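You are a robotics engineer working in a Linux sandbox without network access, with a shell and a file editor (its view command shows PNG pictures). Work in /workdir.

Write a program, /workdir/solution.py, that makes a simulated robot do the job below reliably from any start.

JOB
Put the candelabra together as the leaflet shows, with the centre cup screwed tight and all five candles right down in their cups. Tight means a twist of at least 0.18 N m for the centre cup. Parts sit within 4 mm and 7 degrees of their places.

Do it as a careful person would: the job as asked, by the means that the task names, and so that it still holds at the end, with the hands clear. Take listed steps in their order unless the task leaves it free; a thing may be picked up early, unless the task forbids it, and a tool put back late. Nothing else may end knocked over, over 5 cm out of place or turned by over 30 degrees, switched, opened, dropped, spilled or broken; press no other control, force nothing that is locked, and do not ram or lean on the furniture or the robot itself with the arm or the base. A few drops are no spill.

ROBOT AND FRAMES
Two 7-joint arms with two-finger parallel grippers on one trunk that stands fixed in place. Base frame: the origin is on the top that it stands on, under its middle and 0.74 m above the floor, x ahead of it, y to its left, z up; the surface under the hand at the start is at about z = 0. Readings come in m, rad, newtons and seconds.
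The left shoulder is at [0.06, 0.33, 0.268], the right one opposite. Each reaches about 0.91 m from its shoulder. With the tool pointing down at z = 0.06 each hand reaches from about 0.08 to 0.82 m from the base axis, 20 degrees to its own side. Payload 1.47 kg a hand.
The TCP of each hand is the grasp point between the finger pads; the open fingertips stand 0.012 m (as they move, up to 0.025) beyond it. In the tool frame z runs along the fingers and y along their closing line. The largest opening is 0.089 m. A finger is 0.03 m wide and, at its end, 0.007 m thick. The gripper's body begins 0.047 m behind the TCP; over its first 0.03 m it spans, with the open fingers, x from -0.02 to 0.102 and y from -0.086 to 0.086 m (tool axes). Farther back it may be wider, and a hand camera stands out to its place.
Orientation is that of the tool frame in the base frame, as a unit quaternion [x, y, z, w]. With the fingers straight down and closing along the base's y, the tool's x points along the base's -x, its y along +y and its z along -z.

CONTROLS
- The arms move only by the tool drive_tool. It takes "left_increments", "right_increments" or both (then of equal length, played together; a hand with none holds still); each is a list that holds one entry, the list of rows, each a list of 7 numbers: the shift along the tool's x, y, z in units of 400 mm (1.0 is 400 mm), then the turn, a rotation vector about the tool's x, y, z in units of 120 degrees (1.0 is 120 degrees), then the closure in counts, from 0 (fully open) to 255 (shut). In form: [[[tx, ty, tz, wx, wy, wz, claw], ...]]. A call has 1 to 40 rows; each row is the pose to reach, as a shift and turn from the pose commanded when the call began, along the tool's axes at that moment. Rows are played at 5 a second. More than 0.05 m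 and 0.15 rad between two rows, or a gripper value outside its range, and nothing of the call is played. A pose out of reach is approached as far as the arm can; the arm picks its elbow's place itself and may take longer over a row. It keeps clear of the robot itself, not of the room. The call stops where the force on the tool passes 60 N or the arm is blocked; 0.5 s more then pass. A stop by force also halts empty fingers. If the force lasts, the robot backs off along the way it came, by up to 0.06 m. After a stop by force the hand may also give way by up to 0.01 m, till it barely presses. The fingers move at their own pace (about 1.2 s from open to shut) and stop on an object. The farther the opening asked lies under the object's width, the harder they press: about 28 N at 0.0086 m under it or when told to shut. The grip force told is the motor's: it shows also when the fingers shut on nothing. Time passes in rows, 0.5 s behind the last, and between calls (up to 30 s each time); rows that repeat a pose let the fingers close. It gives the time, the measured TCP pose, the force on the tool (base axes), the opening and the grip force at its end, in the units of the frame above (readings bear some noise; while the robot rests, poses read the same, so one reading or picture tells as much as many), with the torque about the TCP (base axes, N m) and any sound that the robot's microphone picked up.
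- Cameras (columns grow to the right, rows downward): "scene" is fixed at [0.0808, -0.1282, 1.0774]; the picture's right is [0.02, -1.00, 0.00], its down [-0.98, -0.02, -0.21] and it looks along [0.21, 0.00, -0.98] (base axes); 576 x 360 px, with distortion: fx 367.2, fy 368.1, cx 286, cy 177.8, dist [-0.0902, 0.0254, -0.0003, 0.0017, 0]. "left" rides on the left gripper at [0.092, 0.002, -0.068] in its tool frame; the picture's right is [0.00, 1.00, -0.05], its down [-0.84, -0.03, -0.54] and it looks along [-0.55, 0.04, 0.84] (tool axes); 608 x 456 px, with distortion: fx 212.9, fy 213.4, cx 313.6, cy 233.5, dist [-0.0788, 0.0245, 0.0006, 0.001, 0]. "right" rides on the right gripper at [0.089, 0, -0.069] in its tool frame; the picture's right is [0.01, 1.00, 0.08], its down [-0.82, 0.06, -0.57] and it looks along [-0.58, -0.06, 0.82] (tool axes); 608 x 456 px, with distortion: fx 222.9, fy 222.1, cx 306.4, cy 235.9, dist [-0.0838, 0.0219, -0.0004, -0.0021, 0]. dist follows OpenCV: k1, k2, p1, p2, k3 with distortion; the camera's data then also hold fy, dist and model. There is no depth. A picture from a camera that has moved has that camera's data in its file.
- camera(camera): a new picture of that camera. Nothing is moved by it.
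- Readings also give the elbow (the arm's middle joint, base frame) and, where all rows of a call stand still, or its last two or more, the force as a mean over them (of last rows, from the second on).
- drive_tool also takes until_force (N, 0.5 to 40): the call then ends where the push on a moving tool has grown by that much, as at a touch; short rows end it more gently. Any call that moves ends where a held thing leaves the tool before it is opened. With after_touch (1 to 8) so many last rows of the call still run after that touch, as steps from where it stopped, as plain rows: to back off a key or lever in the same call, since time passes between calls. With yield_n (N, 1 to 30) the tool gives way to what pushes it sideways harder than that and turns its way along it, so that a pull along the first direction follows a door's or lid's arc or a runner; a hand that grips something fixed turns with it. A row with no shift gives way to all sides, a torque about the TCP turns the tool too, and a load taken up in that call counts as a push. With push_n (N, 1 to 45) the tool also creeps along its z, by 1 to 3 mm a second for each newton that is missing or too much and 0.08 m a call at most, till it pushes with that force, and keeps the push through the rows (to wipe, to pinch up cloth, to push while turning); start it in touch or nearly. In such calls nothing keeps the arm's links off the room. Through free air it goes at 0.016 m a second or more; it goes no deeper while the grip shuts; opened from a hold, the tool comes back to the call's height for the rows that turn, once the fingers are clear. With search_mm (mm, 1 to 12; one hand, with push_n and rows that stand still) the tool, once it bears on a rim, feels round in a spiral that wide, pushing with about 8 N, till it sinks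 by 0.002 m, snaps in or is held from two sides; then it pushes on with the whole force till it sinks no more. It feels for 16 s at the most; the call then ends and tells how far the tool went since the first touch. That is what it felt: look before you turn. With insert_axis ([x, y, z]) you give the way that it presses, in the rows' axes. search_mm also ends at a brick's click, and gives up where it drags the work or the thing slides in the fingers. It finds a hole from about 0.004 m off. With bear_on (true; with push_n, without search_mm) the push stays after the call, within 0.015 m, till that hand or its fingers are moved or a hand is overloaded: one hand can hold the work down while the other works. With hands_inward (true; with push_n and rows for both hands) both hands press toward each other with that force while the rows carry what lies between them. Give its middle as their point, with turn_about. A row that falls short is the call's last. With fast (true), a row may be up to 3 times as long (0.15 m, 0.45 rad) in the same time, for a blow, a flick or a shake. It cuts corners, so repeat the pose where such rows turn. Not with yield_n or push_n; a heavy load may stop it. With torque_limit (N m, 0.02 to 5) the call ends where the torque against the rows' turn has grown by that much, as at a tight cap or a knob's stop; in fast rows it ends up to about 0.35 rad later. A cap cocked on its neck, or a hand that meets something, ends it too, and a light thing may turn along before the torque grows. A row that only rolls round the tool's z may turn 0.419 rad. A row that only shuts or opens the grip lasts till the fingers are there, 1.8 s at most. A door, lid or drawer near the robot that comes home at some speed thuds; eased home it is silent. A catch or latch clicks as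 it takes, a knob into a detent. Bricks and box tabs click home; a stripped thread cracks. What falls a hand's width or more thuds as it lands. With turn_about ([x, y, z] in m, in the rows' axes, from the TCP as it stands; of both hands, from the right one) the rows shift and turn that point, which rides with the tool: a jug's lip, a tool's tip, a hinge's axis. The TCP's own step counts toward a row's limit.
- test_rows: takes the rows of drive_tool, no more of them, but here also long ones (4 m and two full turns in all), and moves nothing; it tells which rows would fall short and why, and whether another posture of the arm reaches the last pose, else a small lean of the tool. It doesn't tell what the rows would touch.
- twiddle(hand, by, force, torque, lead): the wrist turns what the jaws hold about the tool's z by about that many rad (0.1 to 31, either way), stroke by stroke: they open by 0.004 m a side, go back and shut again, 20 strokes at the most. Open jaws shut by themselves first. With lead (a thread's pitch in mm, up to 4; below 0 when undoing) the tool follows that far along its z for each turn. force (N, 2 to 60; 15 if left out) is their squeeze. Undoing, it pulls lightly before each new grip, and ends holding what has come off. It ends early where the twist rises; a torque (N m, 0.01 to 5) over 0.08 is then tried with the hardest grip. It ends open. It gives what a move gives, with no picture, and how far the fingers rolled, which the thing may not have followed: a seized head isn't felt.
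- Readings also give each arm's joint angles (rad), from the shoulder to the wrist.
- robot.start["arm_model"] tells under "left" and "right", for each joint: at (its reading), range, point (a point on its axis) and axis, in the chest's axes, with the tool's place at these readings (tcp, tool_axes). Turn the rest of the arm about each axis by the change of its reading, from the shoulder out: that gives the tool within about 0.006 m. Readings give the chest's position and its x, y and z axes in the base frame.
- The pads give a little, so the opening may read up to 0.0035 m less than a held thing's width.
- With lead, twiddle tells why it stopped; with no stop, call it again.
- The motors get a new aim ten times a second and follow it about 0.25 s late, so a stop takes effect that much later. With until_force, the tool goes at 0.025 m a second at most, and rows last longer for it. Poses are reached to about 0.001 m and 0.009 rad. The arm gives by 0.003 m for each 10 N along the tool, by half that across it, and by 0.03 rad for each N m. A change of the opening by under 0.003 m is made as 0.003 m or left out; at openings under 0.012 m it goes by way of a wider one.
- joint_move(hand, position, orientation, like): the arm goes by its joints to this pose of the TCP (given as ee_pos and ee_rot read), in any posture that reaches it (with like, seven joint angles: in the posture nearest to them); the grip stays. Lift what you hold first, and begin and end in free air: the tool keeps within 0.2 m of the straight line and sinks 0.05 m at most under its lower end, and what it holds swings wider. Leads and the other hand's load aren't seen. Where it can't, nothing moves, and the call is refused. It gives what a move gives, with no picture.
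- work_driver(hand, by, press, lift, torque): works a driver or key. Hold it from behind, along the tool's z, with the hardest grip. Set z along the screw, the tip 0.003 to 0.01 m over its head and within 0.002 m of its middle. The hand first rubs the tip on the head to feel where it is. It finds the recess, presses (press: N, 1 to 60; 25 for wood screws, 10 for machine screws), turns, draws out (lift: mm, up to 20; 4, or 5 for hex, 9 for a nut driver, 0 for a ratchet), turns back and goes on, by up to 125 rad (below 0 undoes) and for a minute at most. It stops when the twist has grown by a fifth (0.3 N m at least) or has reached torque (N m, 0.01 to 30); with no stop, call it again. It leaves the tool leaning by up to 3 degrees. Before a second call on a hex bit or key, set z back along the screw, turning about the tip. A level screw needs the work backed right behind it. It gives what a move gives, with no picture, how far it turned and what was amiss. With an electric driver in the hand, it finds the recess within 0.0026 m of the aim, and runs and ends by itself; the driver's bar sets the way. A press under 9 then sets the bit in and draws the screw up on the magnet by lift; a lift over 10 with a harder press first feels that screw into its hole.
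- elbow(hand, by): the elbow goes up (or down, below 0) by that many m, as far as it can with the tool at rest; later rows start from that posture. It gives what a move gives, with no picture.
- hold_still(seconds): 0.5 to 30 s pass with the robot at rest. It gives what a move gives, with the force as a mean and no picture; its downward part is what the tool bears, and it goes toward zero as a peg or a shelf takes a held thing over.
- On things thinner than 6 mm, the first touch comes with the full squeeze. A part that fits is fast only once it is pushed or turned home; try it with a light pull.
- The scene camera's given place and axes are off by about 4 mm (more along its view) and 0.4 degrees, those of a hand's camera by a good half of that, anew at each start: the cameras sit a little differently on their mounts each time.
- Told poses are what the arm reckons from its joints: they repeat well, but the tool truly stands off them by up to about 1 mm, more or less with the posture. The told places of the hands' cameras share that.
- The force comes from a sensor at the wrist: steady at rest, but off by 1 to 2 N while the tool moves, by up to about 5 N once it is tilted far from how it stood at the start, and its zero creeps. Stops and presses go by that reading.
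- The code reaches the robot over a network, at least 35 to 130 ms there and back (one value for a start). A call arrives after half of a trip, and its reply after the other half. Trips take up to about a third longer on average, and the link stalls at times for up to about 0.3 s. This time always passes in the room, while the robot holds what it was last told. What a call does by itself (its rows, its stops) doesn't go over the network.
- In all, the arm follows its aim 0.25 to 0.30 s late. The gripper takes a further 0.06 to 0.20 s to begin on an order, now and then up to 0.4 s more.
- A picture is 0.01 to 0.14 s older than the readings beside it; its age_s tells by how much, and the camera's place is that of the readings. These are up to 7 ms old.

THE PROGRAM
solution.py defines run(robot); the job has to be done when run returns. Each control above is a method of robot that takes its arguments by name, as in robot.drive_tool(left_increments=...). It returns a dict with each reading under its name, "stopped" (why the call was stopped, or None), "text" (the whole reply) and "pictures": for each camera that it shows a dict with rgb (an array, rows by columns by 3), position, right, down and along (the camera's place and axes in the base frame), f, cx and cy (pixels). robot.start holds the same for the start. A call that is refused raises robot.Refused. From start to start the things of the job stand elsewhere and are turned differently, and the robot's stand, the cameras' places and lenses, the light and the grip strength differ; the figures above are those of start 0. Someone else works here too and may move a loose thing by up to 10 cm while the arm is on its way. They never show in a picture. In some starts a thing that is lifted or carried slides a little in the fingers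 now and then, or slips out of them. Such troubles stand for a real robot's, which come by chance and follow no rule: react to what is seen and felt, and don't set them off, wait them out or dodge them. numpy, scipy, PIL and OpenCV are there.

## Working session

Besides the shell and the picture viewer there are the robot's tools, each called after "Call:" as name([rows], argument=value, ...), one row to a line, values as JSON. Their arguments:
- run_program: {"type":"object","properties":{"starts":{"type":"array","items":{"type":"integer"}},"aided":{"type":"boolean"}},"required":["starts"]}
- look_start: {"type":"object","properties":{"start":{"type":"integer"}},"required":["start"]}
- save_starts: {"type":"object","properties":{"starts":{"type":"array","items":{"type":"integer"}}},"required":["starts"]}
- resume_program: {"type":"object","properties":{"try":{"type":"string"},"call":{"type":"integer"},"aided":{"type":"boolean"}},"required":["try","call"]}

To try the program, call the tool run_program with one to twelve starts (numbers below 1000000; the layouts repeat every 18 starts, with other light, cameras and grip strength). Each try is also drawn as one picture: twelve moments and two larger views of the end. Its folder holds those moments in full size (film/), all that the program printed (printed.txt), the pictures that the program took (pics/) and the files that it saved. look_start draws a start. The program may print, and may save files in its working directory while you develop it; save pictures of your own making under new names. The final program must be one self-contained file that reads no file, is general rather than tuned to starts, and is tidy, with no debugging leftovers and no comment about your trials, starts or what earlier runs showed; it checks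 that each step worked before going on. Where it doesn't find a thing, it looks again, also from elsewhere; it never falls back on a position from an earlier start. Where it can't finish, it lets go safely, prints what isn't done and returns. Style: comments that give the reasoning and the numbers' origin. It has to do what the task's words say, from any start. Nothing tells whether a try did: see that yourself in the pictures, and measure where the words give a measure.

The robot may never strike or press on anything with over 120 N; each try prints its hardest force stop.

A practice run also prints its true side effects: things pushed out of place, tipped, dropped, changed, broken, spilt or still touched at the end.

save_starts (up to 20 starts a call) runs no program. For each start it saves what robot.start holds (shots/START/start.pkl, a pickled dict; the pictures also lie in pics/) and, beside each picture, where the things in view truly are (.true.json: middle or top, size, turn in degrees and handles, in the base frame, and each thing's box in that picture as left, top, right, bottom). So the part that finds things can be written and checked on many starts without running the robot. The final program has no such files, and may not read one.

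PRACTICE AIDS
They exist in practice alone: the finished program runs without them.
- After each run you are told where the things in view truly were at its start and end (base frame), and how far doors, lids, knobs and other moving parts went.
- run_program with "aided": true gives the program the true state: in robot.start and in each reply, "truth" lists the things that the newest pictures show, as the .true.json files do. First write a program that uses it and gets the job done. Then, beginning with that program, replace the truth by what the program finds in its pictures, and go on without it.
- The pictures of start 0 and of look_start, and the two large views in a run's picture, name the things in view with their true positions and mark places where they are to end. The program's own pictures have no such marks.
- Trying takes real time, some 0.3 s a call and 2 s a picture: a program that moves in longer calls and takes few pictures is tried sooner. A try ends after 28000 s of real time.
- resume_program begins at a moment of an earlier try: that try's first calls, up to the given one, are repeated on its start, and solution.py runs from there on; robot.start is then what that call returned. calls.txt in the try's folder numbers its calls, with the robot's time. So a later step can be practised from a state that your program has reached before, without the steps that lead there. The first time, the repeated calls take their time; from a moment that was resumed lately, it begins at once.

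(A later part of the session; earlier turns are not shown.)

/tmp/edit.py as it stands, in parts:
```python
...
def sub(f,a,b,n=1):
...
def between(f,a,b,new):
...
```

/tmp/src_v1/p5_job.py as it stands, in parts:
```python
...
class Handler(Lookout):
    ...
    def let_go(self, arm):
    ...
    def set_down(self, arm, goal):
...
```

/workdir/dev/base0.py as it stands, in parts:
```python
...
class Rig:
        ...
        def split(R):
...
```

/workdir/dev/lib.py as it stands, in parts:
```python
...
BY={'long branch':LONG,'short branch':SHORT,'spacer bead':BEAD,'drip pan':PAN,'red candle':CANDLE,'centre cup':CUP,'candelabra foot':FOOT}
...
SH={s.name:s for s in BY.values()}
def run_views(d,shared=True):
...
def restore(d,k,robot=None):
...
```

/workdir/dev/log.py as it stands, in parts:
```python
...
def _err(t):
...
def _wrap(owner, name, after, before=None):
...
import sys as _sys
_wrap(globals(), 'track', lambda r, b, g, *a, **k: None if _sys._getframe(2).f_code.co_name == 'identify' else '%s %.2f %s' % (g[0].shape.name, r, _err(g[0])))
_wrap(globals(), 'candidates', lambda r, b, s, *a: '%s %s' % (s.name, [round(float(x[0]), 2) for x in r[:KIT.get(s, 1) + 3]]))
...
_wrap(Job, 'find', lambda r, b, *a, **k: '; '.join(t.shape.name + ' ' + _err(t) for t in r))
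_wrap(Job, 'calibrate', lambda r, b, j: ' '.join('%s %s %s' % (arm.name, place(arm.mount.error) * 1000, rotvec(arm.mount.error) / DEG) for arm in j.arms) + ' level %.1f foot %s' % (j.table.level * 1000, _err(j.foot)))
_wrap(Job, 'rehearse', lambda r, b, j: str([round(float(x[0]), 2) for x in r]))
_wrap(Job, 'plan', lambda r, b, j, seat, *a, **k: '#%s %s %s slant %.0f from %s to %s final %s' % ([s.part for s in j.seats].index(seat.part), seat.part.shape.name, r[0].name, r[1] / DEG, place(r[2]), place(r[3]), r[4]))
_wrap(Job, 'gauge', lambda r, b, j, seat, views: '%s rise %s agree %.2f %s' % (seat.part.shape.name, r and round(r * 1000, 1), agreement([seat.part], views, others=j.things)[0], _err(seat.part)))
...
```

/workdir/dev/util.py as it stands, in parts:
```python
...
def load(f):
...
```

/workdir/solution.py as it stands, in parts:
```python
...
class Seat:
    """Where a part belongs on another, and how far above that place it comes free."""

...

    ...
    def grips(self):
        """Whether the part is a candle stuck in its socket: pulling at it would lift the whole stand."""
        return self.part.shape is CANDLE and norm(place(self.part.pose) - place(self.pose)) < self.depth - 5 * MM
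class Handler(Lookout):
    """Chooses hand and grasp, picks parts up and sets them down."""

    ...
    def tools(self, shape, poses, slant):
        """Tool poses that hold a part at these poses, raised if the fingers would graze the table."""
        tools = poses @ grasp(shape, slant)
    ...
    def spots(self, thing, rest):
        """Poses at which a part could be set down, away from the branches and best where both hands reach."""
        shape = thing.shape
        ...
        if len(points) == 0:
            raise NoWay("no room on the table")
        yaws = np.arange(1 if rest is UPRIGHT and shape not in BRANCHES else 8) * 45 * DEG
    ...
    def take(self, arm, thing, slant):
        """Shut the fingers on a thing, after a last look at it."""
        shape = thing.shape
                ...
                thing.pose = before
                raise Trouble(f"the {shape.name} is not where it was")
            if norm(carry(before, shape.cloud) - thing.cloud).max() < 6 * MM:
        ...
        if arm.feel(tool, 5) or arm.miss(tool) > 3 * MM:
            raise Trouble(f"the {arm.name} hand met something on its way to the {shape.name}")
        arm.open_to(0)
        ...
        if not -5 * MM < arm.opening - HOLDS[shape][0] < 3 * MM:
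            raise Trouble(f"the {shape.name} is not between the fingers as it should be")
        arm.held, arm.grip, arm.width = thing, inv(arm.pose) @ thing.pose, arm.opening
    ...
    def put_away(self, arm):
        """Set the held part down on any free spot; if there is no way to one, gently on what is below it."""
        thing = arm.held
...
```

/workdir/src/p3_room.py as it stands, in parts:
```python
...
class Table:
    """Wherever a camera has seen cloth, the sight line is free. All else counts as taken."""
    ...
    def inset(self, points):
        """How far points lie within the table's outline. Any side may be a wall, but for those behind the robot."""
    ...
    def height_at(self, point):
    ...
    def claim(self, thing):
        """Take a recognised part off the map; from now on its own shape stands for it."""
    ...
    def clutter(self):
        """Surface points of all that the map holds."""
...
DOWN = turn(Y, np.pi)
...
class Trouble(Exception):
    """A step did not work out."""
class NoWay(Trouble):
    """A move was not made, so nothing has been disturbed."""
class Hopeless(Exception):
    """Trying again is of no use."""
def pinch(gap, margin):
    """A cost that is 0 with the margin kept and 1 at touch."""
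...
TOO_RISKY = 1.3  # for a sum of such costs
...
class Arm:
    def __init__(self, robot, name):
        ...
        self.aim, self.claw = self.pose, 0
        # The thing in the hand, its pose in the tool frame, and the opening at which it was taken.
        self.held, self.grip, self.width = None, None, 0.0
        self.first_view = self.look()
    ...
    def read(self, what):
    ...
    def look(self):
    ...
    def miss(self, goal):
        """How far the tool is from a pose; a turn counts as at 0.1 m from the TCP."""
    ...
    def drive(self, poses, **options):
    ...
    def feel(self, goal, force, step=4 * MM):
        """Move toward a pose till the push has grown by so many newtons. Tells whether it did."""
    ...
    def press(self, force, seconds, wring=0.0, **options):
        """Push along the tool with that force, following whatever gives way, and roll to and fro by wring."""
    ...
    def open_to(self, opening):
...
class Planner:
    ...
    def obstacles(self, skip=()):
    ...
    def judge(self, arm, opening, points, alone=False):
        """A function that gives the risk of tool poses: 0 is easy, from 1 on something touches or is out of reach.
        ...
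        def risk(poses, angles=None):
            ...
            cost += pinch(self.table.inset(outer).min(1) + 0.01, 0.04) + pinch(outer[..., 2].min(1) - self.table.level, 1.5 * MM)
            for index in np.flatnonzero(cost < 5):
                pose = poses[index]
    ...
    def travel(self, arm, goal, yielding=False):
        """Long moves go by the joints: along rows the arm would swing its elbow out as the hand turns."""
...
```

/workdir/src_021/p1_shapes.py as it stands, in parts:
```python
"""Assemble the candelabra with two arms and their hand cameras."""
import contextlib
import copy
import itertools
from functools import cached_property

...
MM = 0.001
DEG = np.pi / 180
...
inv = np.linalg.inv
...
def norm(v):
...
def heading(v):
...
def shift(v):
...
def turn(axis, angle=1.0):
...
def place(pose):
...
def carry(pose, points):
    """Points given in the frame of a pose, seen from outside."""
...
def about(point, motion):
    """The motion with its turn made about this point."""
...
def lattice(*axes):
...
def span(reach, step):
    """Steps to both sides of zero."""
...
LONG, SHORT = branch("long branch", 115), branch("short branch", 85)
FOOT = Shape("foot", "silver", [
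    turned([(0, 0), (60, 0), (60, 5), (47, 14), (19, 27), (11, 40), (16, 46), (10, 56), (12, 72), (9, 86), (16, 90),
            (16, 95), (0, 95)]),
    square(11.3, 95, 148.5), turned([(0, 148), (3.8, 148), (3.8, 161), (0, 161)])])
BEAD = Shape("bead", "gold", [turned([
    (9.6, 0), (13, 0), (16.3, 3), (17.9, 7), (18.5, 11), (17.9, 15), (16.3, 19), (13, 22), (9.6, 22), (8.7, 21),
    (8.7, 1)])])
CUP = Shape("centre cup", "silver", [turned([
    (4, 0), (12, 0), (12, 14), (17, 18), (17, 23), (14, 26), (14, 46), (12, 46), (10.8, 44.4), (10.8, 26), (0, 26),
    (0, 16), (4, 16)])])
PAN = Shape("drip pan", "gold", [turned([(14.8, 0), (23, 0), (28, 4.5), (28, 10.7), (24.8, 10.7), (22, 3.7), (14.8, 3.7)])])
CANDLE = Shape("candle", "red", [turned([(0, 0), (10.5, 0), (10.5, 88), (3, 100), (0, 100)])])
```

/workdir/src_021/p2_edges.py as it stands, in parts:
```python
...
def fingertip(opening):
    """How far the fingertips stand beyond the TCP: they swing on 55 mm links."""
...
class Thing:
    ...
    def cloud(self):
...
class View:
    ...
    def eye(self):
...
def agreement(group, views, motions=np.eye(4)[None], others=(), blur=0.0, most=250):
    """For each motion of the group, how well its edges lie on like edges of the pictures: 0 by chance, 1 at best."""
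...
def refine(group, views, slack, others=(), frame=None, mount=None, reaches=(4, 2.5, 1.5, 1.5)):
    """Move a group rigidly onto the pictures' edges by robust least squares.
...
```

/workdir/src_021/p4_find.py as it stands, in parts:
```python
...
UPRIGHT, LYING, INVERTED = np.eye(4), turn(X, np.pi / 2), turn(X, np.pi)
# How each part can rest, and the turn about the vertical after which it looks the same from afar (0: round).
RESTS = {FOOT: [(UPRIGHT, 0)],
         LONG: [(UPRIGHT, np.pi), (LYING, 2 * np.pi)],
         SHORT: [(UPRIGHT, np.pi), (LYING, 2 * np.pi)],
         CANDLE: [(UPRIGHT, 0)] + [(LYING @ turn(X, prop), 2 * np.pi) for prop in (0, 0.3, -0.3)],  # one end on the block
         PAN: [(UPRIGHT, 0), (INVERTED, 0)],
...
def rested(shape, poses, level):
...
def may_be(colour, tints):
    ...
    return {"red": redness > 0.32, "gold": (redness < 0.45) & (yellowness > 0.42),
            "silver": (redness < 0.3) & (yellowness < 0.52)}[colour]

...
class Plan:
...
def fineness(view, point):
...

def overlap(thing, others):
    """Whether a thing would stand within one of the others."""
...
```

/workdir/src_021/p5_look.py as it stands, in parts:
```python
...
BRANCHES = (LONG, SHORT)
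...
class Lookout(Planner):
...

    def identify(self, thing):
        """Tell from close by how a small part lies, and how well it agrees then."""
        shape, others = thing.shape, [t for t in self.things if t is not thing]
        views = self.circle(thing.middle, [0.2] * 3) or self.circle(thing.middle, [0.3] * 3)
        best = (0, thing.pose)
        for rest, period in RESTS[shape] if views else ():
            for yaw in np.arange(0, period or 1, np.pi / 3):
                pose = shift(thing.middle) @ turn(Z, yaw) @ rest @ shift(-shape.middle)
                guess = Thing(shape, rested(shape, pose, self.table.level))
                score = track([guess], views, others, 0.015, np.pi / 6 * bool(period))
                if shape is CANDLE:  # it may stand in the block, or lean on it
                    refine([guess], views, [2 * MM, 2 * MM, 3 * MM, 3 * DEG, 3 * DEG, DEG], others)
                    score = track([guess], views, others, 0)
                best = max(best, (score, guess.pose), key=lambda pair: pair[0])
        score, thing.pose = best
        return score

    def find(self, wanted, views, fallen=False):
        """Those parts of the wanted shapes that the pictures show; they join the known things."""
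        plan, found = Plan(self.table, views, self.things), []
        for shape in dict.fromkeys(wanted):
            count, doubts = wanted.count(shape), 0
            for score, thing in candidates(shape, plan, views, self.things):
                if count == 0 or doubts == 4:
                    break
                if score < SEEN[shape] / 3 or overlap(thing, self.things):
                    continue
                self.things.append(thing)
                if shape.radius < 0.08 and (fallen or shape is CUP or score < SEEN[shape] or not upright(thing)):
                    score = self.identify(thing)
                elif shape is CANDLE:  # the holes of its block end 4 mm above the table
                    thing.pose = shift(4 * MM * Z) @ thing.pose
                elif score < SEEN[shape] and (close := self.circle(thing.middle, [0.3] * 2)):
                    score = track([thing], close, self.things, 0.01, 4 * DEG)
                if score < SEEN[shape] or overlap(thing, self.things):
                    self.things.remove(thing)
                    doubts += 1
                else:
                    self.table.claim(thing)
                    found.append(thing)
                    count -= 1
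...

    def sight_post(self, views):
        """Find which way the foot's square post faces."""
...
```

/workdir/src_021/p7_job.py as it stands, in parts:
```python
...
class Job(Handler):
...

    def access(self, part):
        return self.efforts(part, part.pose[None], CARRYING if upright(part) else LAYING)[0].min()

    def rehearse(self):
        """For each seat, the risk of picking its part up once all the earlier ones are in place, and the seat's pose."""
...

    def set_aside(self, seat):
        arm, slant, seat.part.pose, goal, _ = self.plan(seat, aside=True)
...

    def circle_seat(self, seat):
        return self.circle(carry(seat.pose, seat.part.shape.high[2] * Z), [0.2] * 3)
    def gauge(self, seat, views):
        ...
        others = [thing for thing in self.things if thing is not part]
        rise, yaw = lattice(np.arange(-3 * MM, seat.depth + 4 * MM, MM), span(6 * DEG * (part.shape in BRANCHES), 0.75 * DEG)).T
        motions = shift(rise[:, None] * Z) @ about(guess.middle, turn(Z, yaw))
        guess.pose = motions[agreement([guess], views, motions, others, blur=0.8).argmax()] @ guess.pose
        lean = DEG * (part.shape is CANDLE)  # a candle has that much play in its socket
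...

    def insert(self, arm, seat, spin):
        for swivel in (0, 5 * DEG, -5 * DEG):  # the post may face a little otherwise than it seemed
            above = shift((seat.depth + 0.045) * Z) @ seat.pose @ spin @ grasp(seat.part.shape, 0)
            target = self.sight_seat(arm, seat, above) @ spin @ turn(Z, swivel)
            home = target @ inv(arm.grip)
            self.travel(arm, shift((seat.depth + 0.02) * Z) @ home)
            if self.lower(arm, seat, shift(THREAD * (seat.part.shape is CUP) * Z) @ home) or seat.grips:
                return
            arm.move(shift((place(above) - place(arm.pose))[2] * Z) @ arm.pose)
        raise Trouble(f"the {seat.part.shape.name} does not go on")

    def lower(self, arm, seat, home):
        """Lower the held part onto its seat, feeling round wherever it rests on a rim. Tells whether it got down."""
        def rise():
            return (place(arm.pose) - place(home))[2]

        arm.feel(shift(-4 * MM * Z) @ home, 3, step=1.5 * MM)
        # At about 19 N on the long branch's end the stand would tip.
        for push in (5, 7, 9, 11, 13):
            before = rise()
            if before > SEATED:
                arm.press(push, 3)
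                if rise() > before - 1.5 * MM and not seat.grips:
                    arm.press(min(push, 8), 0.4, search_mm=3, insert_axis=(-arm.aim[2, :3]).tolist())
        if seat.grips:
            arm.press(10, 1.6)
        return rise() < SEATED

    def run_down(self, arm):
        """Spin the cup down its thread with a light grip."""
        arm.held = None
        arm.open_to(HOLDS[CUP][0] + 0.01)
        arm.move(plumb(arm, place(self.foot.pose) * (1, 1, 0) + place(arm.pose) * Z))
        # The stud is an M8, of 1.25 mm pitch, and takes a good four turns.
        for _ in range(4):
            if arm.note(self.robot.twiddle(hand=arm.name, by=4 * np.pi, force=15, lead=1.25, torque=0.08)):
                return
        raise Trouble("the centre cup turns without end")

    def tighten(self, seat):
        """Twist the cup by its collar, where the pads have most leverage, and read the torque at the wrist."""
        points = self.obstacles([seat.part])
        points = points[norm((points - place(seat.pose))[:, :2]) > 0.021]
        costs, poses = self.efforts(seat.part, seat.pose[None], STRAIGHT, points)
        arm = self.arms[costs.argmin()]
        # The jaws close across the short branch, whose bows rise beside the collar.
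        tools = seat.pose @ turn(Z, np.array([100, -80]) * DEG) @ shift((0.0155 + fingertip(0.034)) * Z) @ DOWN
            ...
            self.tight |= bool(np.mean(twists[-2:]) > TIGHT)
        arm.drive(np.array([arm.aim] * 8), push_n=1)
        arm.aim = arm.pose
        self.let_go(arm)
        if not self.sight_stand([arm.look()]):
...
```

```bash
cd /workdir && tail -qn1 runs/021_start*/printed.txt | cut -c1-100; grep -h -E '^\* (plan|rehearse)' runs/021_start0/printed.txt | cut -c1-170 | head -12
```

```text
cpu 133 calls 552 views 120
cpu 145 calls 558 views 117
cpu 129 calls 534 views 120
cpu 213 calls 1070 views 245
cpu 129 calls 532 views 125
cpu 106 calls 457 views 99
cpu 193 calls 425 views 131
cpu 141 calls 549 views 130
cpu 307 calls 1442 views 468
cpu 205 calls 679 views 141
cpu 144 calls 546 views 108
cpu 156 calls 601 views 142
* rehearse [11.11, 1.4, 0.11, 0.07, 0.39, 0.09, 0.11, 0.04, 0.55, 0.26, 0.45, 0.25, 0.29] (5.0s)
* rehearse [11.11, 0.2, 0.11, 0.07, 0.47, 0.09, 0.11, 0.04, 0.39, 0.26, 0.41, 0.25, 0.29] (5.7s)
* plan #3 centre cup left slant 55 from [0.41 0.16 0.02] to [ 0.42  0.08 -0.  ] final False (2.9s)
* plan #0 long branch right slant 22 from [ 0.54 -0.09 -0.  ] to [ 0.5 -0.6 -0. ] final False (3.7s)
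* plan #0 long branch right slant 0 from [ 0.5 -0.6 -0. ] to [ 0.37 -0.18  0.09] final True (0.1s)
* plan #1 bead left slant 0 from [ 0.36 -0.29 -0.  ] to [ 0.37 -0.18  0.11] final True (0.2s)
* plan #2 short branch right slant 0 from [ 0.6  -0.44 -0.  ] to [ 0.37 -0.18  0.13] final True (0.1s)
* plan #3 centre cup left slant 0 from [ 0.42  0.08 -0.  ] to [ 0.37 -0.18  0.15] final True (0.2s)
* plan #3 centre cup left slant 0 from [ 0.51  0.1  -0.  ] to [ 0.37 -0.18  0.15] final True (0.2s)
* plan #4 drip pan left slant 0 from [ 0.23 -0.26 -0.  ] to [ 0.49 -0.18  0.11] final True (0.2s)
* plan #5 drip pan left slant 0 from [ 0.28 -0.04 -0.  ] to [ 0.26 -0.18  0.11] final True (0.2s)
* plan #6 drip pan right slant 0 from [ 0.22  0.01 -0.  ] to [ 0.37 -0.1   0.15] final True (0.2s)
```

```bash
cd /workdir && cat > src/p6_handle.py <<'EOF'


# ---------------------------------------------------------------------------
# Handling the parts
# ---------------------------------------------------------------------------

PLAY = 0.02  # the jaws open that much wider than the part
HOVER = 0.06  # the hand takes a last look from that far off
BARRED = 9.0  # the cost of what can't be done
STOPOVER = 0.6  # the cost of setting a part down on its way, where a hand can take it afresh
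ON_EDGE = turn(X, 77 * DEG)  # a pan that is let go like this falls the right way up


class Grasp:
    """A hold across a round stretch of a part, with the tool at a slant to that stretch's axis, the frame's z."""

    def __init__(self, frame, width, floor, slant):
        tool, ahead = turn(Y, slant) @ DOWN, -1 if slant > 0 else 1
        corner = carry(tool, np.array([ahead * 0.015, 0, fingertip(width)]))  # the lowest one of the pads
        # The nearer the slant is to 45 degrees, the more that corner alone touches the part, so it goes on the axis.
        past = np.clip(-6 * MM / np.tan(1.99 * abs(slant) + 1e-6), -0.015, 0.015)
        self.tool, self.width = frame @ shift((ahead * past, 0, floor) - corner) @ tool, width
        self.awkwardness = 0.35 * min(abs(slant), 0.6) + 3 * abs(frame[0, 3])


def grasps(*holds):
    slants = np.array([0, 12, -12, 22, -22, 32, -32, 41, -41, 52, 62, -62, 90, -90]) * DEG
    return [Grasp(*hold, slant) for hold in holds for slant in slants]


def by_socket(arm, floor):
    """Holds with the jaws closing along a branch, by which a fallen one can be rolled back up."""
    return [(shift(arm * X) @ turn(Z, roll), 0.028, floor) for roll in (np.pi / 2, -np.pi / 2)]


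# Each hold gives its frame, its width, and the height in that frame down to which the fingers reach: just clear of the
# table, of a collar or bow, or of the candles next door. A part's first grasp is the one by which it is fitted.
GRASPS = {LONG: grasps((UPRIGHT, 0.032, 0.003), *by_socket(0.115, 0.022)),
          SHORT: grasps((UPRIGHT, 0.032, 0.003), *by_socket(0.085, 0.029)),
          BEAD: grasps((UPRIGHT, 0.037, 0.003)),
          PAN: grasps((UPRIGHT, 0.055, 0.002), (INVERTED, 0.055, -0.009)),
          CUP: grasps((UPRIGHT, 0.0285, 0.028), (INVERTED, 0.034, -0.028)),
          CANDLE: grasps((UPRIGHT, 0.021, 0.058), (INVERTED, 0.021, -0.04))}

# The start and the goal are poses of the part, turned about its axis to suit the hand. The final move goes to its seat.
Move = collections.namedtuple("Move", "cost arm grasp start goal final", defaults=[None] * 5)


class Seat:
    """Where a part belongs on another, and how far above that place it comes free."""

    def __init__(self, part, base, offset, depth):
        self.part, self.base, self.offset, self.depth = part, base, offset, depth

    @property
    def pose(self):
        return self.base.pose @ self.offset

    @property
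    def grips(self):
        """Whether the part is a candle stuck in its socket: pulling at it would lift the whole stand."""
        return self.part.shape is CANDLE and norm(place(self.part.pose) - place(self.pose)) < self.depth - 5 * MM


class Handler(Lookout):
    """Chooses hand and grasp, picks parts up and sets them down."""

    def __init__(self, robot):
        super().__init__(robot)
        # After each mishap more chance enters the choice, so that another grasp gets its turn.
        self.mishaps, self.chance = 0, np.random.default_rng(0)

    def tools(self, grasp, poses):
        """Tool poses that hold a part at these poses, raised if the fingers would graze the table."""
        tools = poses @ grasp.tool
        lowest = carry(tools, lattice((-0.016, 0.016), (-grasp.width / 2, grasp.width / 2), [fingertip(grasp.width)]))
        return shift((self.table.level + 0.002 - lowest[..., 2].min(-1)).clip(0, None)[..., None] * Z) @ tools

    def beside(self, seat):
        """The obstacles for a hand at a seat: all but the post or socket itself."""
        points = self.obstacles([seat.part])
        return points[norm((points - place(seat.pose))[:, :2]) > 0.021]

    def efforts(self, arm, grasp, shape, poses, points):
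        """For each pose of a part: the least cost of holding it there, and that pose turned about its axis to suit."""
        spun_poses = poses[:, None] @ turn(Z, np.arange(0, 360, 180 if shape in BRANCHES else 22.5) * DEG)
        tools = self.tools(grasp, spun_poses.reshape(-1, 4, 4))
        cost = BARRED * ((abs(tools[:, 2, 1]) > 0.2) | (tools[:, 2, 2] > -0.4))  # the jaws close level, from above
        for way in (0 * Z, -HOVER * tools[:, :3, 2], 2 * HOVER * Z):
            left = cost < TOO_RISKY
            if left.any():
                risk = self.judge(arm, grasp.width + PLAY, points, alone=True)
                cost[left] = np.maximum(cost[left], risk((shift(way) @ tools)[left]))
        # Of equally safe grasps, take a plain one near the hand, at an easy distance from the shoulder.
        cost += BARRED * (cost >= TOO_RISKY) + grasp.awkwardness + 0.1 * arm.miss(tools) + abs(tools[:, 2, 1])
        cost += 0.3 * abs(norm((place(tools) - arm.shoulder)[:, :2]) - 0.4)
        cost += 0.05 * self.mishaps * (self.chance.random(len(cost)) + 2 * self.chance.random())
        cost = cost.reshape(len(poses), -1)
        return cost.min(1), spun_poses[np.arange(len(poses)), cost.argmin(1)]

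    def takings(self, thing):
        """The ways to take a thing from where it is, the cheapest first."""
        points, moves = self.obstacles([thing]), []
        for arm, grasp in itertools.product(self.arms, GRASPS[thing.shape]):
            (cost,), (start,) = self.efforts(arm, grasp, thing.shape, thing.pose[None], points)
            moves.append(Move(cost, arm, grasp, start))
        return sorted(moves, key=lambda move: move.cost)

    def spots(self, thing, rest):
        """Poses at which a part could be set down, away from the branches and best where both hands reach."""
        shape = thing.shape
        points = lattice(np.arange(0.1, 0.7, 0.04), span(0.68, 0.04), [0])
        room = cKDTree(self.obstacles([thing])[:, :2]).query(points[:, :2])[0] - shape.radius
        free = (room > 0.015) & (self.table.inset(points) > 0.12) & (norm((points - self.foot.middle)[:, :2]) > 0.19)
        points = points[free][np.argsort((norm(points - 0.3 * X) - 2 * room.clip(0, 0.05))[free])[:16]]
        if len(points) == 0:
            raise NoWay("no room on the table")
        yaws = np.arange(1 if rest is UPRIGHT and shape not in BRANCHES else 8) * 45 * DEG
        poses = shift(points)[:, None] @ turn(Z, yaws) @ rest @ shift(-shape.middle)
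        return rested(shape, poses.reshape(-1, 4, 4), self.table.level)

    def plan(self, seat, aside):
        """The next move of a part toward its seat; with aside, one that leaves it on the table.

        The goals come in stages: 0 is the seat, 1 upright on the table, 2 on its side there.
        """
        part, shape = seat.part, seat.part.shape
        points, takings = self.obstacles([part]), self.takings(part)

        @cache
        def goals(stage):
            """Their poses, and the cost that remains after each."""
            if stage == 0:
                return seat.pose[None], 0
            poses = self.spots(part, UPRIGHT if stage == 1 else ON_EDGE if shape is PAN else LYING)
            remains = np.full(len(poses), BARRED)
            for arm, grasp in itertools.product(self.arms, GRASPS[shape]):
                onward = delivery(stage - 1, arm, grasp)[0]
                if onward < BARRED:
                    remains = np.minimum(remains, self.efforts(arm, grasp, shape, poses, points)[0] + onward)
            return poses, remains + STOPOVER

        @cache
        def delivery(stage, arm, grasp):
            """The cost to the end and the best goal, once the part is held that way."""
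            if stage == 0 and grasp is not GRASPS[shape][0]:
                return BARRED, None
            poses, remains = goals(stage)
            costs, poses = self.efforts(arm, grasp, shape, poses, points if stage else self.beside(seat))
            return (costs + remains).min(), poses[(costs + remains).argmin()]

        best = Move(BARRED)
        for stage, move in itertools.product(range(aside, 3), takings):
            if move.cost + stage * (STOPOVER + 0.4) < best.cost:  # a stopover's two further grasps cost 0.4 at least
                onward, goal = delivery(stage, move.arm, move.grasp)
                if move.cost + onward < best.cost:
                    best = move._replace(cost=move.cost + onward, goal=goal, final=stage == 0)
        if not best.arm:
            raise NoWay(f"neither hand gets at the {shape.name}")
        return best

    def take(self, thing, move):
        """Shut the fingers on a thing, after a last look at it."""
        arm, grasp, shape, thing.pose = move.arm, move.grasp, thing.shape, move.start
        arm.open_to(grasp.width + PLAY)
        for _ in range(3):
            self.travel(arm, self.tools(grasp, thing.pose) @ shift(-HOVER * Z))
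            before, swing = thing.pose, 0 if round_from_above(thing) else 0.01 / shape.radius
            if track([thing], [arm.look()], self.things, 0.015, swing) < SEEN[shape]:
                thing.pose = before
                raise Trouble(f"the {shape.name} is not where it was")
            if norm(carry(before, shape.cloud) - thing.cloud).max() < 6 * MM:
                break
        tool = self.tools(grasp, thing.pose)
        if arm.feel(tool, 5) or arm.miss(tool) > 3 * MM:
            raise Trouble(f"the {arm.name} hand met something on its way to the {shape.name}")
        arm.open_to(0)
        # The pads give, so the opening may read up to 3.5 mm under the part's width.
        if not -5 * MM < arm.opening - grasp.width < 3 * MM:
            raise Trouble(f"the {shape.name} is not between the fingers as it should be")
        arm.held, arm.grasp, arm.grip, arm.width = thing, grasp, inv(arm.pose) @ thing.pose, arm.opening
        arm.grip[1, 3] -= carry(arm.grip @ grasp.tool, 0.02 * Z)[1]  # the jaws centre it

    def pick(self, thing, move):
        self.take(thing, move)
        move.arm.move(shift(HOVER * Z) @ move.arm.aim)

EOF
sed -n '/    def sight_held/,/    def put_away/p' src_021/p6_handle.py | head -n -1 >> src/p6_handle.py
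cat >> src/p6_handle.py <<'EOF'
    def put_away(self, arm):
        """Set the held part down on any free spot; if there is no way to one, gently on what is below it."""
        thing = arm.held
        for rest in (UPRIGHT, LYING):
            costs, goals = self.efforts(arm, arm.grasp, thing.shape, self.spots(thing, rest), self.obstacles([thing]))
            for index in np.argsort(costs)[:min(4, (costs < BARRED).sum())]:
                with contextlib.suppress(NoWay):
                    self.set_down(arm, goals[index])
                    return
        arm.feel(rested(thing.shape, thing.pose, self.table.level - 3 * MM) @ inv(arm.grip), 3)
        self.let_go(arm)

EOF
sed -n '/    def free_hands/,$p' src_021/p6_handle.py >> src/p6_handle.py
cat > /tmp/e2.py <<'EOF'
exec(open('/workdir/dev/edit.py').read())
sub('p1_shapes.py','import contextlib\n','import collections\nimport contextlib\n')
sub('p1_shapes.py','from functools import cached_property','from functools import cache, cached_property')
sub('p3_room.py','''        # The thing in the hand, its pose in the tool frame, and the opening at which it was taken.
        self.held, self.grip, self.width = None, None, 0.0''','''        # The thing in the hand, the grasp chosen, its true pose in the tool frame, and the opening at which it was taken.
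        self.held, self.grasp, self.grip, self.width = None, None, None, 0.0''')
sub('p3_room.py','''            for index in np.flatnonzero(cost < 5):''','''            cost += pinch(carry(poses, arm.eye[None])[:, 0, 2] - 0.02 - self.table.level, 0.015)
            for index in np.flatnonzero(cost < 5):''')
f='p7_job.py'
between(f,'    def access(','    def rehearse(','''    def access(self, part):
        return self.takings(part)[0].cost

''')
between(f,'    def set_aside(','    def circle_seat(','''    def relocate(self, part, move):
        self.pick(part, move)
        self.set_down(move.arm, move.goal)
        if not upright(part):  # it rolls or topples as the fingers open
            part.pose = self.find_again(part)

    def set_aside(self, seat):
        self.relocate(seat.part, self.plan(seat, aside=True))
        return upright(seat.part)

    def advance(self, seat):
        """Bring a part one move nearer to its seat. Tells whether it sits there."""
        part = seat.part
        if part in self.built:
            return True
        move = self.plan(seat, aside=False)
        arm = move.arm
        if seat.grips:
            self.take(part, move)
            down = self.lower(arm, seat, shift(place(seat.pose) - place(part.pose)) @ arm.aim)
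        elif move.final:
            self.pick(part, move)
            down = self.insert(arm, seat, inv(seat.pose) @ move.goal)
        else:
            self.relocate(part, move)
            return False
        if part.shape is CUP:
            self.run_down(arm)
        self.let_go(arm)
        if down:
            self.gauge(seat, [arm.look()])
        if part not in self.built:
            raise Trouble(f"the {part.shape.name} does not sit in its place")
        return True

''')
between(f,'        rise, yaw = lattice(np.arange(-3 * MM','        guess.pose = motions[agreement([guess]','''        # One picture can't tell a candle's lean from its height. A branch has play on the square post.
        sway = span(6 * DEG * (part.shape is CANDLE and len(views) > 1), 1.5 * DEG)
        trials = lattice(np.arange(-3 * MM, seat.depth + 4 * MM, MM), sway, sway,
                         span(6 * DEG * (part.shape in BRANCHES), 0.75 * DEG))
        motions = shift(trials[:, :1] * Z) @ about(carry(seat.pose, 0.01 * Z), turn(trials[:, 1:]))
''')
between(f,'    def insert(','    def run_down(','''    def insert(self, arm, seat, spin):
        """Put the held part on its seat. Tells whether it got down; only a candle is left where it sticks."""
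        for swivel in (0, 5 * DEG, -5 * DEG):  # the post may face a little otherwise than it seemed
            above = shift((seat.depth + 0.045) * Z) @ seat.pose @ spin @ arm.grasp.tool
            target = self.sight_seat(arm, seat, above) @ spin @ turn(Z, swivel)
            home = target @ inv(arm.grip)
            self.travel(arm, shift((seat.depth + 0.02) * Z) @ home)
            down = self.lower(arm, seat, shift(THREAD * (seat.part.shape is CUP) * Z) @ home)
            if down or seat.grips:
                return down
            arm.move(shift((place(above) - place(arm.pose))[2] * Z) @ arm.pose)
        raise Trouble(f"the {seat.part.shape.name} does not go on")

    def lower(self, arm, seat, home):
        """Lower the held part onto its seat, feeling round wherever it rests on a rim. Tells whether it got down."""
        def rise():
            return (place(arm.pose) - place(home))[2]

        if seat.part.shape is not CANDLE:
            pushes, wring = (5, 7, 9, 11, 13), 0
        elif seat.base.shape is CUP:  # here the foot takes any push, while a twist might loosen the cup
            pushes, wring = (12, 20, 28, 36, 45, 45), 0
        else:  # from about 13 N on a branch's end the stand would tip; wringing gets a tight candle in with less
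            pushes, wring = (8, 8, 10, 10, 12, 12, 14, 16), 12 * DEG
        arm.feel(shift(-4 * MM * Z) @ home, 3, step=1.5 * MM)
        for push in pushes:
            before = rise()
            if before < SEATED and not seat.grips:
                break
            arm.press(push, 4.8 if wring else 3, wring)
            stalled = rise() > before - 1.5 * MM
            if stalled and rise() < SEATED:
                break
            if stalled and not seat.grips:
                arm.press(min(push, 8), 0.4, search_mm=3, insert_axis=(-arm.aim[2, :3]).tolist())
        down = rise() < SEATED
        if seat.grips:
            arm.press(1, 1.6)  # takes the strain off the arm
        return down

''')
between(f,'        points = self.obstacles([seat.part])\n        points = points[norm','        # The jaws close across','''        points = self.beside(seat)
        arm = min(self.arms, key=lambda arm: self.efforts(arm, GRASPS[CUP][0], CUP, seat.pose[None], points)[0][0])
''')
sub(f,'''        arm.drive(np.array([arm.aim] * 8), push_n=1)
        arm.aim = arm.pose
''','''        arm.press(1, 1.6)
''')
sub('/workdir/dev/log.py',"""'#%s %s %s slant %.0f from %s to %s final %s' % ([s.part for s in j.seats].index(seat.part), seat.part.shape.name, r[0].name, r[1] / DEG, place(r[2]), place(r[3]), r[4]))""",
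"""'#%s %s %s hold %d slant %d cost %.2f from %s/%.0f to %s/%.0f final %s' % ([s.part for s in j.seats].index(seat.part), seat.part.shape.name, r.arm.name, GRASPS[seat.part.shape].index(r.grasp) // 14, [0, 12, -12, 22, -22, 32, -32, 41, -41, 52, 62, -62, 90, -90][GRASPS[seat.part.shape].index(r.grasp) % 14], r.cost, place(r.start), np.arccos(r.start[2, 2].clip(-1, 1)) / DEG, place(r.goal), np.arccos(r.goal[2, 2].clip(-1, 1)) / DEG, r.final))""")
EOF
python3 /tmp/e2.py && dev/build.sh
cat >> dev/lib.py <<'EOF'
SL=[0, 12, -12, 22, -22, 32, -32, 41, -41, 52, 62, -62, 90, -90]
def tilt(p): return np.arccos(p[2,2].clip(-1,1))/DEG
def say(r,shape):
    i=GRASPS[shape].index(r.grasp)
    return '%s hold %d slant %d cost %.2f from %s/%.0f to %s/%.0f %s'%(r.arm.name,i//14,SL[i%14],r.cost,place(r.start),tilt(r.start),place(r.goal) if r.goal is not None else '',tilt(r.goal) if r.goal is not None else 0,'final' if r.final else '')
def snaps(d): return [(k,s[0]) for k,s in enumerate(pickle.load(open(d+'/log.pkl','rb'))['snaps'])]
EOF
cat > /tmp/t.py <<'EOF'
exec(open('/workdir/dev/lib.py').read())
for d in ['runs/021_start3','runs/021_start0']:
    for k,tag in snaps(d)[:12]:
        if tag in('advance','set_aside'):
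            job,seat=restore(d,k); job.mishaps=0; t=time.time()
            try: s=say(job.plan(seat,tag=='set_aside'),seat.part.shape)
            except NoWay as e: s=str(e)
            print(d[-7:],k,tag,seat.part.shape.name,s,'%.1fs'%(time.time()-t),flush=True)
EOF
python3 /tmp/t.py
```

```text
_start3 5 set_aside centre cup left hold 1 slant -32 cost 2.86 from [ 0.27 -0.4   0.04]/180 to [0.32 0.02 0.02]/90  11.0s
_start3 8 set_aside centre cup left hold 0 slant 22 cost 1.21 from [ 0.27 -0.4  -0.  ]/0 to [ 0.38 -0.04 -0.  ]/0  1.8s
_start3 11 set_aside centre cup left hold 0 slant -41 cost 1.96 from [ 0.18 -0.4  -0.  ]/0 to [ 0.38 -0.04 -0.  ]/0  1.5s
_start0 0 set_aside centre cup left hold 0 slant -41 cost 1.38 from [0.41 0.16 0.02]/90 to [ 0.42  0.08 -0.  ]/0  2.4s
_start0 1 advance long branch left hold 2 slant 0 cost 2.08 from [ 0.54 -0.09 -0.  ]/0 to [ 0.42  0.28 -0.  ]/0  5.7s
_start0 4 advance long branch left hold 2 slant 0 cost 2.08 from [ 0.54 -0.09 -0.  ]/0 to [ 0.42  0.28 -0.  ]/0  6.5s
_start0 5 advance long branch right hold 0 slant 0 cost 0.64 from [ 0.5 -0.6 -0. ]/0 to [ 0.37 -0.18  0.09]/0 final 1.1s
_start0 6 advance bead left hold 0 slant 0 cost 0.33 from [ 0.36 -0.29 -0.  ]/0 to [ 0.37 -0.18  0.11]/0 final 1.1s
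_start0 7 advance short branch right hold 0 slant 0 cost 0.51 from [ 0.6  -0.44 -0.  ]/0 to [ 0.37 -0.18  0.13]/0 final 1.1s
_start0 8 advance centre cup left hold 0 slant 0 cost 0.18 from [ 0.42  0.08 -0.  ]/0 to [ 0.37 -0.18  0.15]/0 final 1.2s
_start0 11 advance centre cup left hold 0 slant 0 cost 0.13 from [ 0.51  0.1  -0.  ]/0 to [ 0.37 -0.18  0.15]/0 final 1.1s
```

```bash
cd /workdir && cat > dev/mc.py <<'EOF'
exec(open('/workdir/dev/lib.py').read())
rng=np.random.default_rng(1)
for d in sys.argv[1:]:
    seen=set(); n=bad=0
    for k,tag in snaps(d):
        if tag not in('advance','set_aside'): continue
        job,seat=restore(d,k); job.mishaps=0; p=seat.part
        key=([s.part for s in job.seats].index(p),upright(p))
        if key in seen or p in job.built or p.shape is CANDLE: continue
        seen.add(key); base=p.pose; pts=job.obstacles([p]); tree=cKDTree(pts)
        for i in range(4):
            for _ in range(50):
                p.pose=shift(rng.uniform(.04,.1)*turn(Z,rng.uniform(0,7))[:3,0])@base
                if tree.query(p.cloud)[0].min()>0.008 and job.table.inset(p.cloud).min()>0.02 and job.table.height_at(p.middle)==0: break
            m=job.takings(p)[0]; n+=1
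            if m.cost>1.2:
                bad+=m.cost>9
                near=sorted((round(cKDTree(t.cloud).query(p.cloud)[0].min()*1000),t.shape.name[:6]+'*'*(t in job.built)) for t in job.things if t is not p)[:3]
                print(d[-7:],k,p.shape.name,say(m,p.shape),near,'clutter',round(cKDTree(job.table.clutter()).query(p.cloud)[0].min()*1000),flush=True)
    print(d,n,bad,flush=True)
EOF
(python3 dev/mc.py runs/021_start{0,2,5,7,8} > /tmp/mc1.txt 2>&1 &  python3 dev/mc.py runs/021_start{9,10,11,12,13} > /tmp/mc2.txt 2>&1; wait); cat /tmp/mc1.txt /tmp/mc2.txt | cut -c1-200; grep -h -E "TROUBLE.*(not where|between)" runs/02[01]_start*/printed.txt | sed 's/\[snap.*//' | sort | uniq -c
```

```text
runs/021_start0 36 0
runs/021_start2 36 0
runs/021_start5 32 0
runs/021_start7 32 0
_start8 2 bead left hold 0 slant 62 cost 13.51 from [-0.01 -0.07 -0.  ]/0 to /0  [(155, 'drip p'), (315, 'candle'), (325, 'drip p')] clutter 14
runs/021_start8 36 1
runs/021_start9 36 0
runs/021_start10 32 0
runs/021_start11 32 0
start12 6 drip pan left hold 0 slant 62 cost 1.38 from [ 0.38  0.24 -0.  ]/0 to /0  [(15, 'foot*'), (85, 'long b*'), (119, 'bead*')] clutter 184
runs/021_start12 32 0
start13 0 centre cup right hold 1 slant 62 cost 10.68 from [0.21 0.11 0.01]/90 to /0  [(34, 'candle'), (57, 'candle'), (100, 'candle')] clutter 18
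runs/021_start13 36 1
      1   TROUBLE the bead is not between the fingers as it should be 
      2   TROUBLE the centre cup is not where it was 
      5   TROUBLE the drip pan is not between the fingers as it should be 
```

```bash
cd /workdir && cat > /tmp/e3.py <<'EOF'
exec(open('/workdir/dev/edit.py').read())
f='p4_find.py'
sub(f,'''         LONG: [(UPRIGHT, np.pi), (LYING, 2 * np.pi)],
         SHORT: [(UPRIGHT, np.pi), (LYING, 2 * np.pi)],
''','''         LONG: [(UPRIGHT, np.pi), *TOPPLED],
         SHORT: [(UPRIGHT, np.pi), *TOPPLED],
''')
sub(f,'''RESTS = {FOOT''','''TOPPLED = [(turn(X, roll * DEG), 2 * np.pi) for roll in (77.5, 101.5)]  # a branch rocks over its sockets' flanges
RESTS = {FOOT''')
sub(f,'(yellowness < 0.52)','(yellowness < 0.65)')
sub(f,'''def overlap(thing''','''def prop_up(thing, views, others):
    """Fit a thing that may lean on another, by ever smaller random trials. Tells how well it agrees then."""
    shape, chance = thing.shape, np.random.default_rng(0)
    levers = np.sqrt(shape.radius ** 2 - (shape.high - shape.middle) ** 2)
    for reach in np.array([9, 7, 5, 3, 2]) * MM:
        trials = reach * chance.normal(size=(1500, 6)) * np.linspace(0, 1, 1500)[:, None] ** 0.2
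        poses = shift(trials[:, :3] * (0.5, 0.5, 1)) @ thing.pose @ about(shape.middle, turn(trials[:, 3:] / levers))
        blur = 0.3 * reach * fineness(views[0], thing.middle)
        thing.pose = poses[agreement([thing], views, poses @ inv(thing.pose), others, blur, most=150).argmax()]
    refine([thing], views, np.r_[[MM] * 3, MM / levers], others, frame=thing.pose @ shift(shape.middle), reaches=(2.5, 1.5))
    return track([thing], views, others, 0)


def overlap(thing''')
f='p5_look.py'
between(f,'    def identify(','    def sight_post(','''    def identify(self, thing):
        """Tell from close by how a part lies, and how well it agrees then."""
        shape, others = thing.shape, [t for t in self.things if t is not thing]
        close = max(0.2, 2 * shape.radius)
        views = self.circle(thing.middle, [close] * 3) or self.circle(thing.middle, [close + 0.1] * 3)
        stride, swing = (np.pi, 6 * DEG) if shape in BRANCHES else (60 * DEG, 30 * DEG)  # a branch's line is plain from afar
        fits = [(0, thing.pose)]
        for rest, period in RESTS[shape] if views else ():
            for yaw in heading(thing.pose[:3, 0]) + np.arange(0, period or 1, stride):
                pose = shift(thing.middle) @ turn(Z, yaw) @ rest @ shift(-shape.middle)
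                guess = Thing(shape, rested(shape, pose, self.table.level))
                # The rarer ways to lie have to fit clearly better. Candles are mostly propped, by their block.
                doubt = 0.04 * (rest is INVERTED)
                fits.append((track([guess], views, others, 0.015, swing * bool(period)) - doubt, guess.pose))
                if shape is not FOOT and fits[-1][0] > 0.4 * max(score for score, _ in fits):
                    score = prop_up(guess, views, others) - doubt - 0.1 * (shape is not CANDLE)
                    fits.append((score * (guess.cloud[:, 2].min() > self.table.level - 3 * MM), guess.pose))
        score, thing.pose = max(fits, key=lambda fit: fit[0])
        return score

    def find(self, wanted, views, fallen=False):
        """Those parts of the wanted shapes that the pictures show; they join the known things."""
        plan, found = Plan(self.table, views, self.things), []
        for shape in (shape for shape in (FOOT, *KIT) if shape in wanted):
            count, doubts = wanted.count(shape), 0
            for score, thing in candidates(shape, plan, views, self.things):
                if count == 0 or doubts == 4:
                    break
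                if score < SEEN[shape] / 3 or overlap(thing, self.things):
                    continue
                self.things.append(thing)
                if fallen or shape is CUP or score < SEEN[shape] or not upright(thing):
                    score = self.identify(thing)
                elif shape is CANDLE:  # the holes of its block end 4 mm above the table
                    thing.pose = shift(4 * MM * Z) @ thing.pose
                if score < SEEN[shape] or overlap(thing, self.things):
                    self.things.remove(thing)
                    doubts += 1
                else:
                    self.table.claim(thing)
                    found.append(thing)
                    count -= 1
        return found

    def has_strayed(self, thing, views):
        shown, others = clearest(thing, views, 4), [t for t in self.things if t is not thing]
        return len(shown) > 1 and track([copy.copy(thing)], shown, others, 6 * MM) < 0.8 * SEEN[thing.shape]

    def find_again(self, thing):
        """The pose of a thing that isn't where it was: look close by first, then all over the table."""
        last = thing.middle * (1, 1, 0) + self.table.level * Z
        for attempt in range(4):
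            # While the hands look for it, it stays among the obstacles.
            views = self.survey(attempt - 1) if attempt else self.circle(last, [0.42] * 4)
            # In falling, it may have knocked others out of place.
            lost = [thing] + [t for t in self.things if t not in self.built + [thing]
                              and (attempt or norm(t.middle - last) < 0.3) and self.has_strayed(t, views)]
            everything, poses = self.things, {}
            self.things = [t for t in everything if t not in lost + self.built * (thing is self.foot)]
            try:
                found = self.find([t.shape for t in lost], views, fallen=thing is not self.foot)
            finally:
                self.things = everything
            for old, new in sorted(itertools.product(lost, found), key=lambda pair: norm(pair[0].middle - pair[1].middle)):
                if old.shape is new.shape and old not in poses and new in found:
                    poses[old] = new.pose
                    found.remove(new)
            for stray in lost[1:]:
                stray.pose = poses.get(stray, stray.pose)
            if thing in poses:
                return poses[thing]
        raise Hopeless(f"the {thing.shape.name} is nowhere to be seen")

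''')
sub('/workdir/dev/log.py',"== 'identify' else","in ('identify', 'prop_up', 'has_strayed') else")
sub('/workdir/dev/log.py',"_wrap(Job, 'calibrate'","_wrap(Job, 'has_strayed', lambda r, b, j, t, v: r and t.shape.name + ' ' + _err(t))\n_wrap(Job, 'calibrate'")
EOF
python3 /tmp/e3.py && dev/build.sh
cat > dev/test_id.py <<'EOF'
# replays every identify of logged runs with the present code
exec(open('/workdir/dev/lib.py').read())
import re
for d in sys.argv[1:]:
    V,M,L=run_views(d,False); last=[]; n=0
    for l in open(d+'/printed.txt'):
        m=re.search(r'\] look (\d+)',l)
        if m: last.append(int(m[1]))
        if l.startswith('* identify'):
            vs=[V[i] for i in last[-3:]]; e=vs[-1].entry
            things=[Thing(SH[a],p) for a,p,_ in e['things']]; t=things[-1]
            tr=[x for v in vs for x in v.truth or [] if BY.get(x['name']) is t.shape and norm((t.middle-x['centre'])[:2])<0.03]
            if not tr:
                n+=1
                if n>5: continue
            j=Job.__new__(Job); j.things=things; j.table=Table(); j.table.level=e['level']; j.circle=lambda *a:vs
            t0=time.time(); s=j.identify(t)
            print(d[-7:],last[-1],'OLD',' '.join(l.split()[2:])[:22],'NEW %.2f tilt %.0f low %.1f'%(s,tilt(t.pose),(carry(t.pose,t.shape.points)[:,2].min()-e['level'])*1000),('true tilt %d err %s'%(tr[0]['tilt'],((t.middle-tr[0]['centre'])*1000).round(1))) if tr else 'FALSE','%.0fs'%(time.time()-t0),flush=True)
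        if l.startswith('*'): last=last[-3:]
EOF
(python3 dev/test_id.py runs/021_start{0,2,3,5,7,8} > /tmp/mc1.txt 2>&1 &  python3 dev/test_id.py runs/021_start{6,9,10,11,13} > /tmp/mc2.txt 2>&1; wait); cat /tmp/mc1.txt /tmp/mc2.txt | cut -c1-200
```

```text
_start0 33 OLD centre cup 0.48 err [  NEW 0.48 tilt 90 low -0.0 true tilt 90 err [ 0.5 -0.   0.9] 5s
_start0 65 OLD centre cup 0.65 err [0 NEW 0.65 tilt 0 low -0.0 true tilt 0 err [0.1 0.6 0.4] 3s
_start2 33 OLD centre cup 0.47 err [- NEW 0.47 tilt 90 low -0.0 true tilt 90 err [-0.1  0.8 -0.5] 5s
_start3 30 OLD centre cup 0.59 err [  NEW 0.56 tilt 0 low 0.0 true tilt 0 err [ 0.5 -0.4  0.3] 3s
_start3 39 OLD centre cup 0.59 err [  NEW 0.59 tilt 0 low 0.0 true tilt 0 err [ 0.6 -0.5  0.3] 3s
_start3 49 OLD centre cup 0.66 err [  NEW 0.66 tilt 0 low -0.0 true tilt 0 err [ 0.  -0.5  0.3] 3s
_start3 58 OLD centre cup 0.67 err [  NEW 0.67 tilt 0 low -0.0 true tilt 0 err [ 0.1 -0.8  0.3] 3s
_start3 67 OLD centre cup 0.68 err [  NEW 0.68 tilt 0 low -0.0 true tilt 0 err [ 0.  -0.5  0.3] 3s
_start3 76 OLD centre cup 0.65 err [  NEW 0.65 tilt 0 low -0.0 true tilt 0 err [ 0.  -0.5  0.3] 3s
_start3 85 OLD centre cup 0.68 err [- NEW 0.68 tilt 0 low -0.0 true tilt 0 err [-0.  -0.3  0.3] 3s
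_start3 94 OLD centre cup 0.68 err [  NEW 0.68 tilt 0 low -0.0 true tilt 0 err [ 0.1 -0.6  0.3] 3s
_start3 103 OLD centre cup 0.68 err [  NEW 0.68 tilt 0 low -0.0 true tilt 0 err [ 0.1 -0.3  0.3] 3s
_start3 112 OLD centre cup 0.68 err [  NEW 0.68 tilt 0 low -0.0 true tilt 0 err [ 0.  -0.6  0.3] 3s
_start3 121 OLD centre cup 0.67 err [  NEW 0.67 tilt 0 low -0.0 true tilt 0 err [ 0.2 -0.6  0.3] 2s
_start3 130 OLD centre cup 0.67 err [- NEW 0.67 tilt 0 low -0.0 true tilt 0 err [-0.1 -0.5  0.3] 2s
_start5 33 OLD centre cup 0.64 err [0 NEW 0.64 tilt 0 low 0.0 true tilt 0 err [0.  0.4 0.3] 3s
_start5 46 OLD drip pan 0.86 err [0.1 NEW 0.86 tilt 0 low 0.0 true tilt 0 err [0.1 0.1 0.3] 1s
_start5 70 OLD centre cup 0.64 err [- NEW 0.64 tilt 0 low 0.0 true tilt 0 err [-0.  -0.6  0.3] 2s
_start5 96 OLD drip pan 0.85 err [0.3 NEW 0.85 tilt 0 low -0.0 true tilt 0 err [0.3 0.5 0.3] 1s
_start7 33 OLD centre cup 0.62 err [  NEW 0.62 tilt 0 low -0.0 true tilt 0 err [ 0.3 -0.3  0.7] 3s
_start7 78 OLD drip pan 0.94 err [0.4 NEW 0.94 tilt 0 low 0.0 true tilt 0 err [0.4 0.3 0.7] 1s
_start7 88 OLD drip pan 0.99 err [0.  NEW 0.99 tilt 0 low 0.0 true tilt 0 err [0.  0.6 0.7] 1s
_start7 107 OLD candle 0.90 err [ 1.4  NEW 0.91 tilt 2 low -0.8 true tilt 0 err [-0.2  1.7 -3.7] 6s
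_start8 35 OLD centre cup 0.42 err [0 NEW 0.42 tilt 90 low 0.0 true tilt 90 err [0.3 1.3 1. ] 5s
_start6 34 OLD centre cup 0.46 err [- NEW 0.46 tilt 90 low 0.0 true tilt 90 err [-0.5 -0.4  0.7] 6s
_start9 33 OLD centre cup 0.47 err [- NEW 0.47 tilt 90 low 0.0 true tilt 90 err [-0.5  0.7 -0.2] 4s
_start9 63 OLD drip pan 0.85 err [-0. NEW 0.85 tilt 0 low 0.0 true tilt 0 err [-0.   0.1  0.3] 1s
_start9 76 OLD drip pan 0.89 err [-0. NEW 0.89 tilt 0 low 0.0 true tilt 0 err [-0.1  0.4  0.3] 1s
_start9 91 OLD drip pan 0.87 err [-0. NEW 0.87 tilt 0 low 0.0 true tilt 0 err [-0.4 -0.2  0.3] 1s
_start9 105 OLD drip pan 0.90 err [ 0. NEW 0.90 tilt 0 low 0.0 true tilt 0 err [ 0.5 -0.3  0.3] 1s
start10 33 OLD centre cup 0.68 err [0 NEW 0.68 tilt 0 low 0.0 true tilt 0 err [0.2 0.2 1. ] 3s
start10 49 OLD bead 0.92 err [0.4 0.2 NEW 0.92 tilt 0 low -0.0 true tilt 0 err [0.4 0.2 1. ] 2s
start11 33 OLD centre cup 0.61 err [0 NEW 0.61 tilt 0 low -0.0 true tilt 0 err [0.7 0.3 0.9] 3s
start11 70 OLD drip pan 0.87 err [0.1 NEW 0.87 tilt 0 low -0.0 true tilt 0 err [0.1 0.1 0.9] 1s
start13 33 OLD centre cup 0.48 err [- NEW 0.48 tilt 90 low 0.0 true tilt 90 err [-0.7 -0.1  0.1] 5s
start13 66 OLD centre cup 0.68 err [0 NEW 0.68 tilt 0 low -0.0 true tilt 0 err [0.5 0.2 0.6] 3s
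start13 99 OLD candle 0.70 err [0.2 0 NEW 0.69 tilt 0 low 4.5 true tilt 0 err [0.3 0.6 1.2] 6s
```

```bash
cd /workdir && grep -n -E 'TROUBLE|====|look ' runs/021_start6/printed.txt | awk '/slipped/{p=1} p' | sed -e 's/\[[0-9]*\] //' | cut -d: -f2- | tr -s ' ' | tr '\n' '|' | cut -c1-1500
```

```text
 TROUBLE the long branch slipped out of the left hand [snap 7]|* ==== recover long branch after call 172 [snap 8]| look 48 left| look 49 left| look 50 left| look 51 left| look 52 left| look 53 left|* ==== advance long branch after call 188 [snap 9]| look 54 left| look 55 left| look 56 left| look 57 left|* ==== advance bead after call 205 [snap 10]| look 58 left| look 59 left| look 60 left| look 61 left|* ==== advance short branch after call 222 [snap 11]| look 62 left| TROUBLE the short branch slipped out of the left hand [snap 12]|* ==== recover short branch after call 231 [snap 13]| look 63 left| look 64 left| look 65 left| look 66 left| look 67 left| look 68 left| look 69 left| look 70 left| look 71 right| look 72 right| look 73 right| look 74 right| look 75 right| look 76 right| look 77 right| look 78 left| look 79 left| look 80 left| look 81 left| look 82 left| look 83 left| look 84 left| look 85 left| look 86 left| look 87 right| look 88 right| look 89 right| look 90 right| look 91 right| look 92 right| look 93 right| look 94 right| look 95 right| look 96 left| look 97 left| look 98 left| look 99 left| look 100 left| look 101 left| look 102 left| look 103 left| look 104 left|* ==== advance short branch after call 351 [snap 14]| look 105 right| TROUBLE the right hand met something on its way to the short branch [snap 15]|* ==== recover short branch after call 360 [snap 16]| look 106 right| look 107 right| look 108 right| look 109 right| look 110 right| look 111 right|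 lo
```

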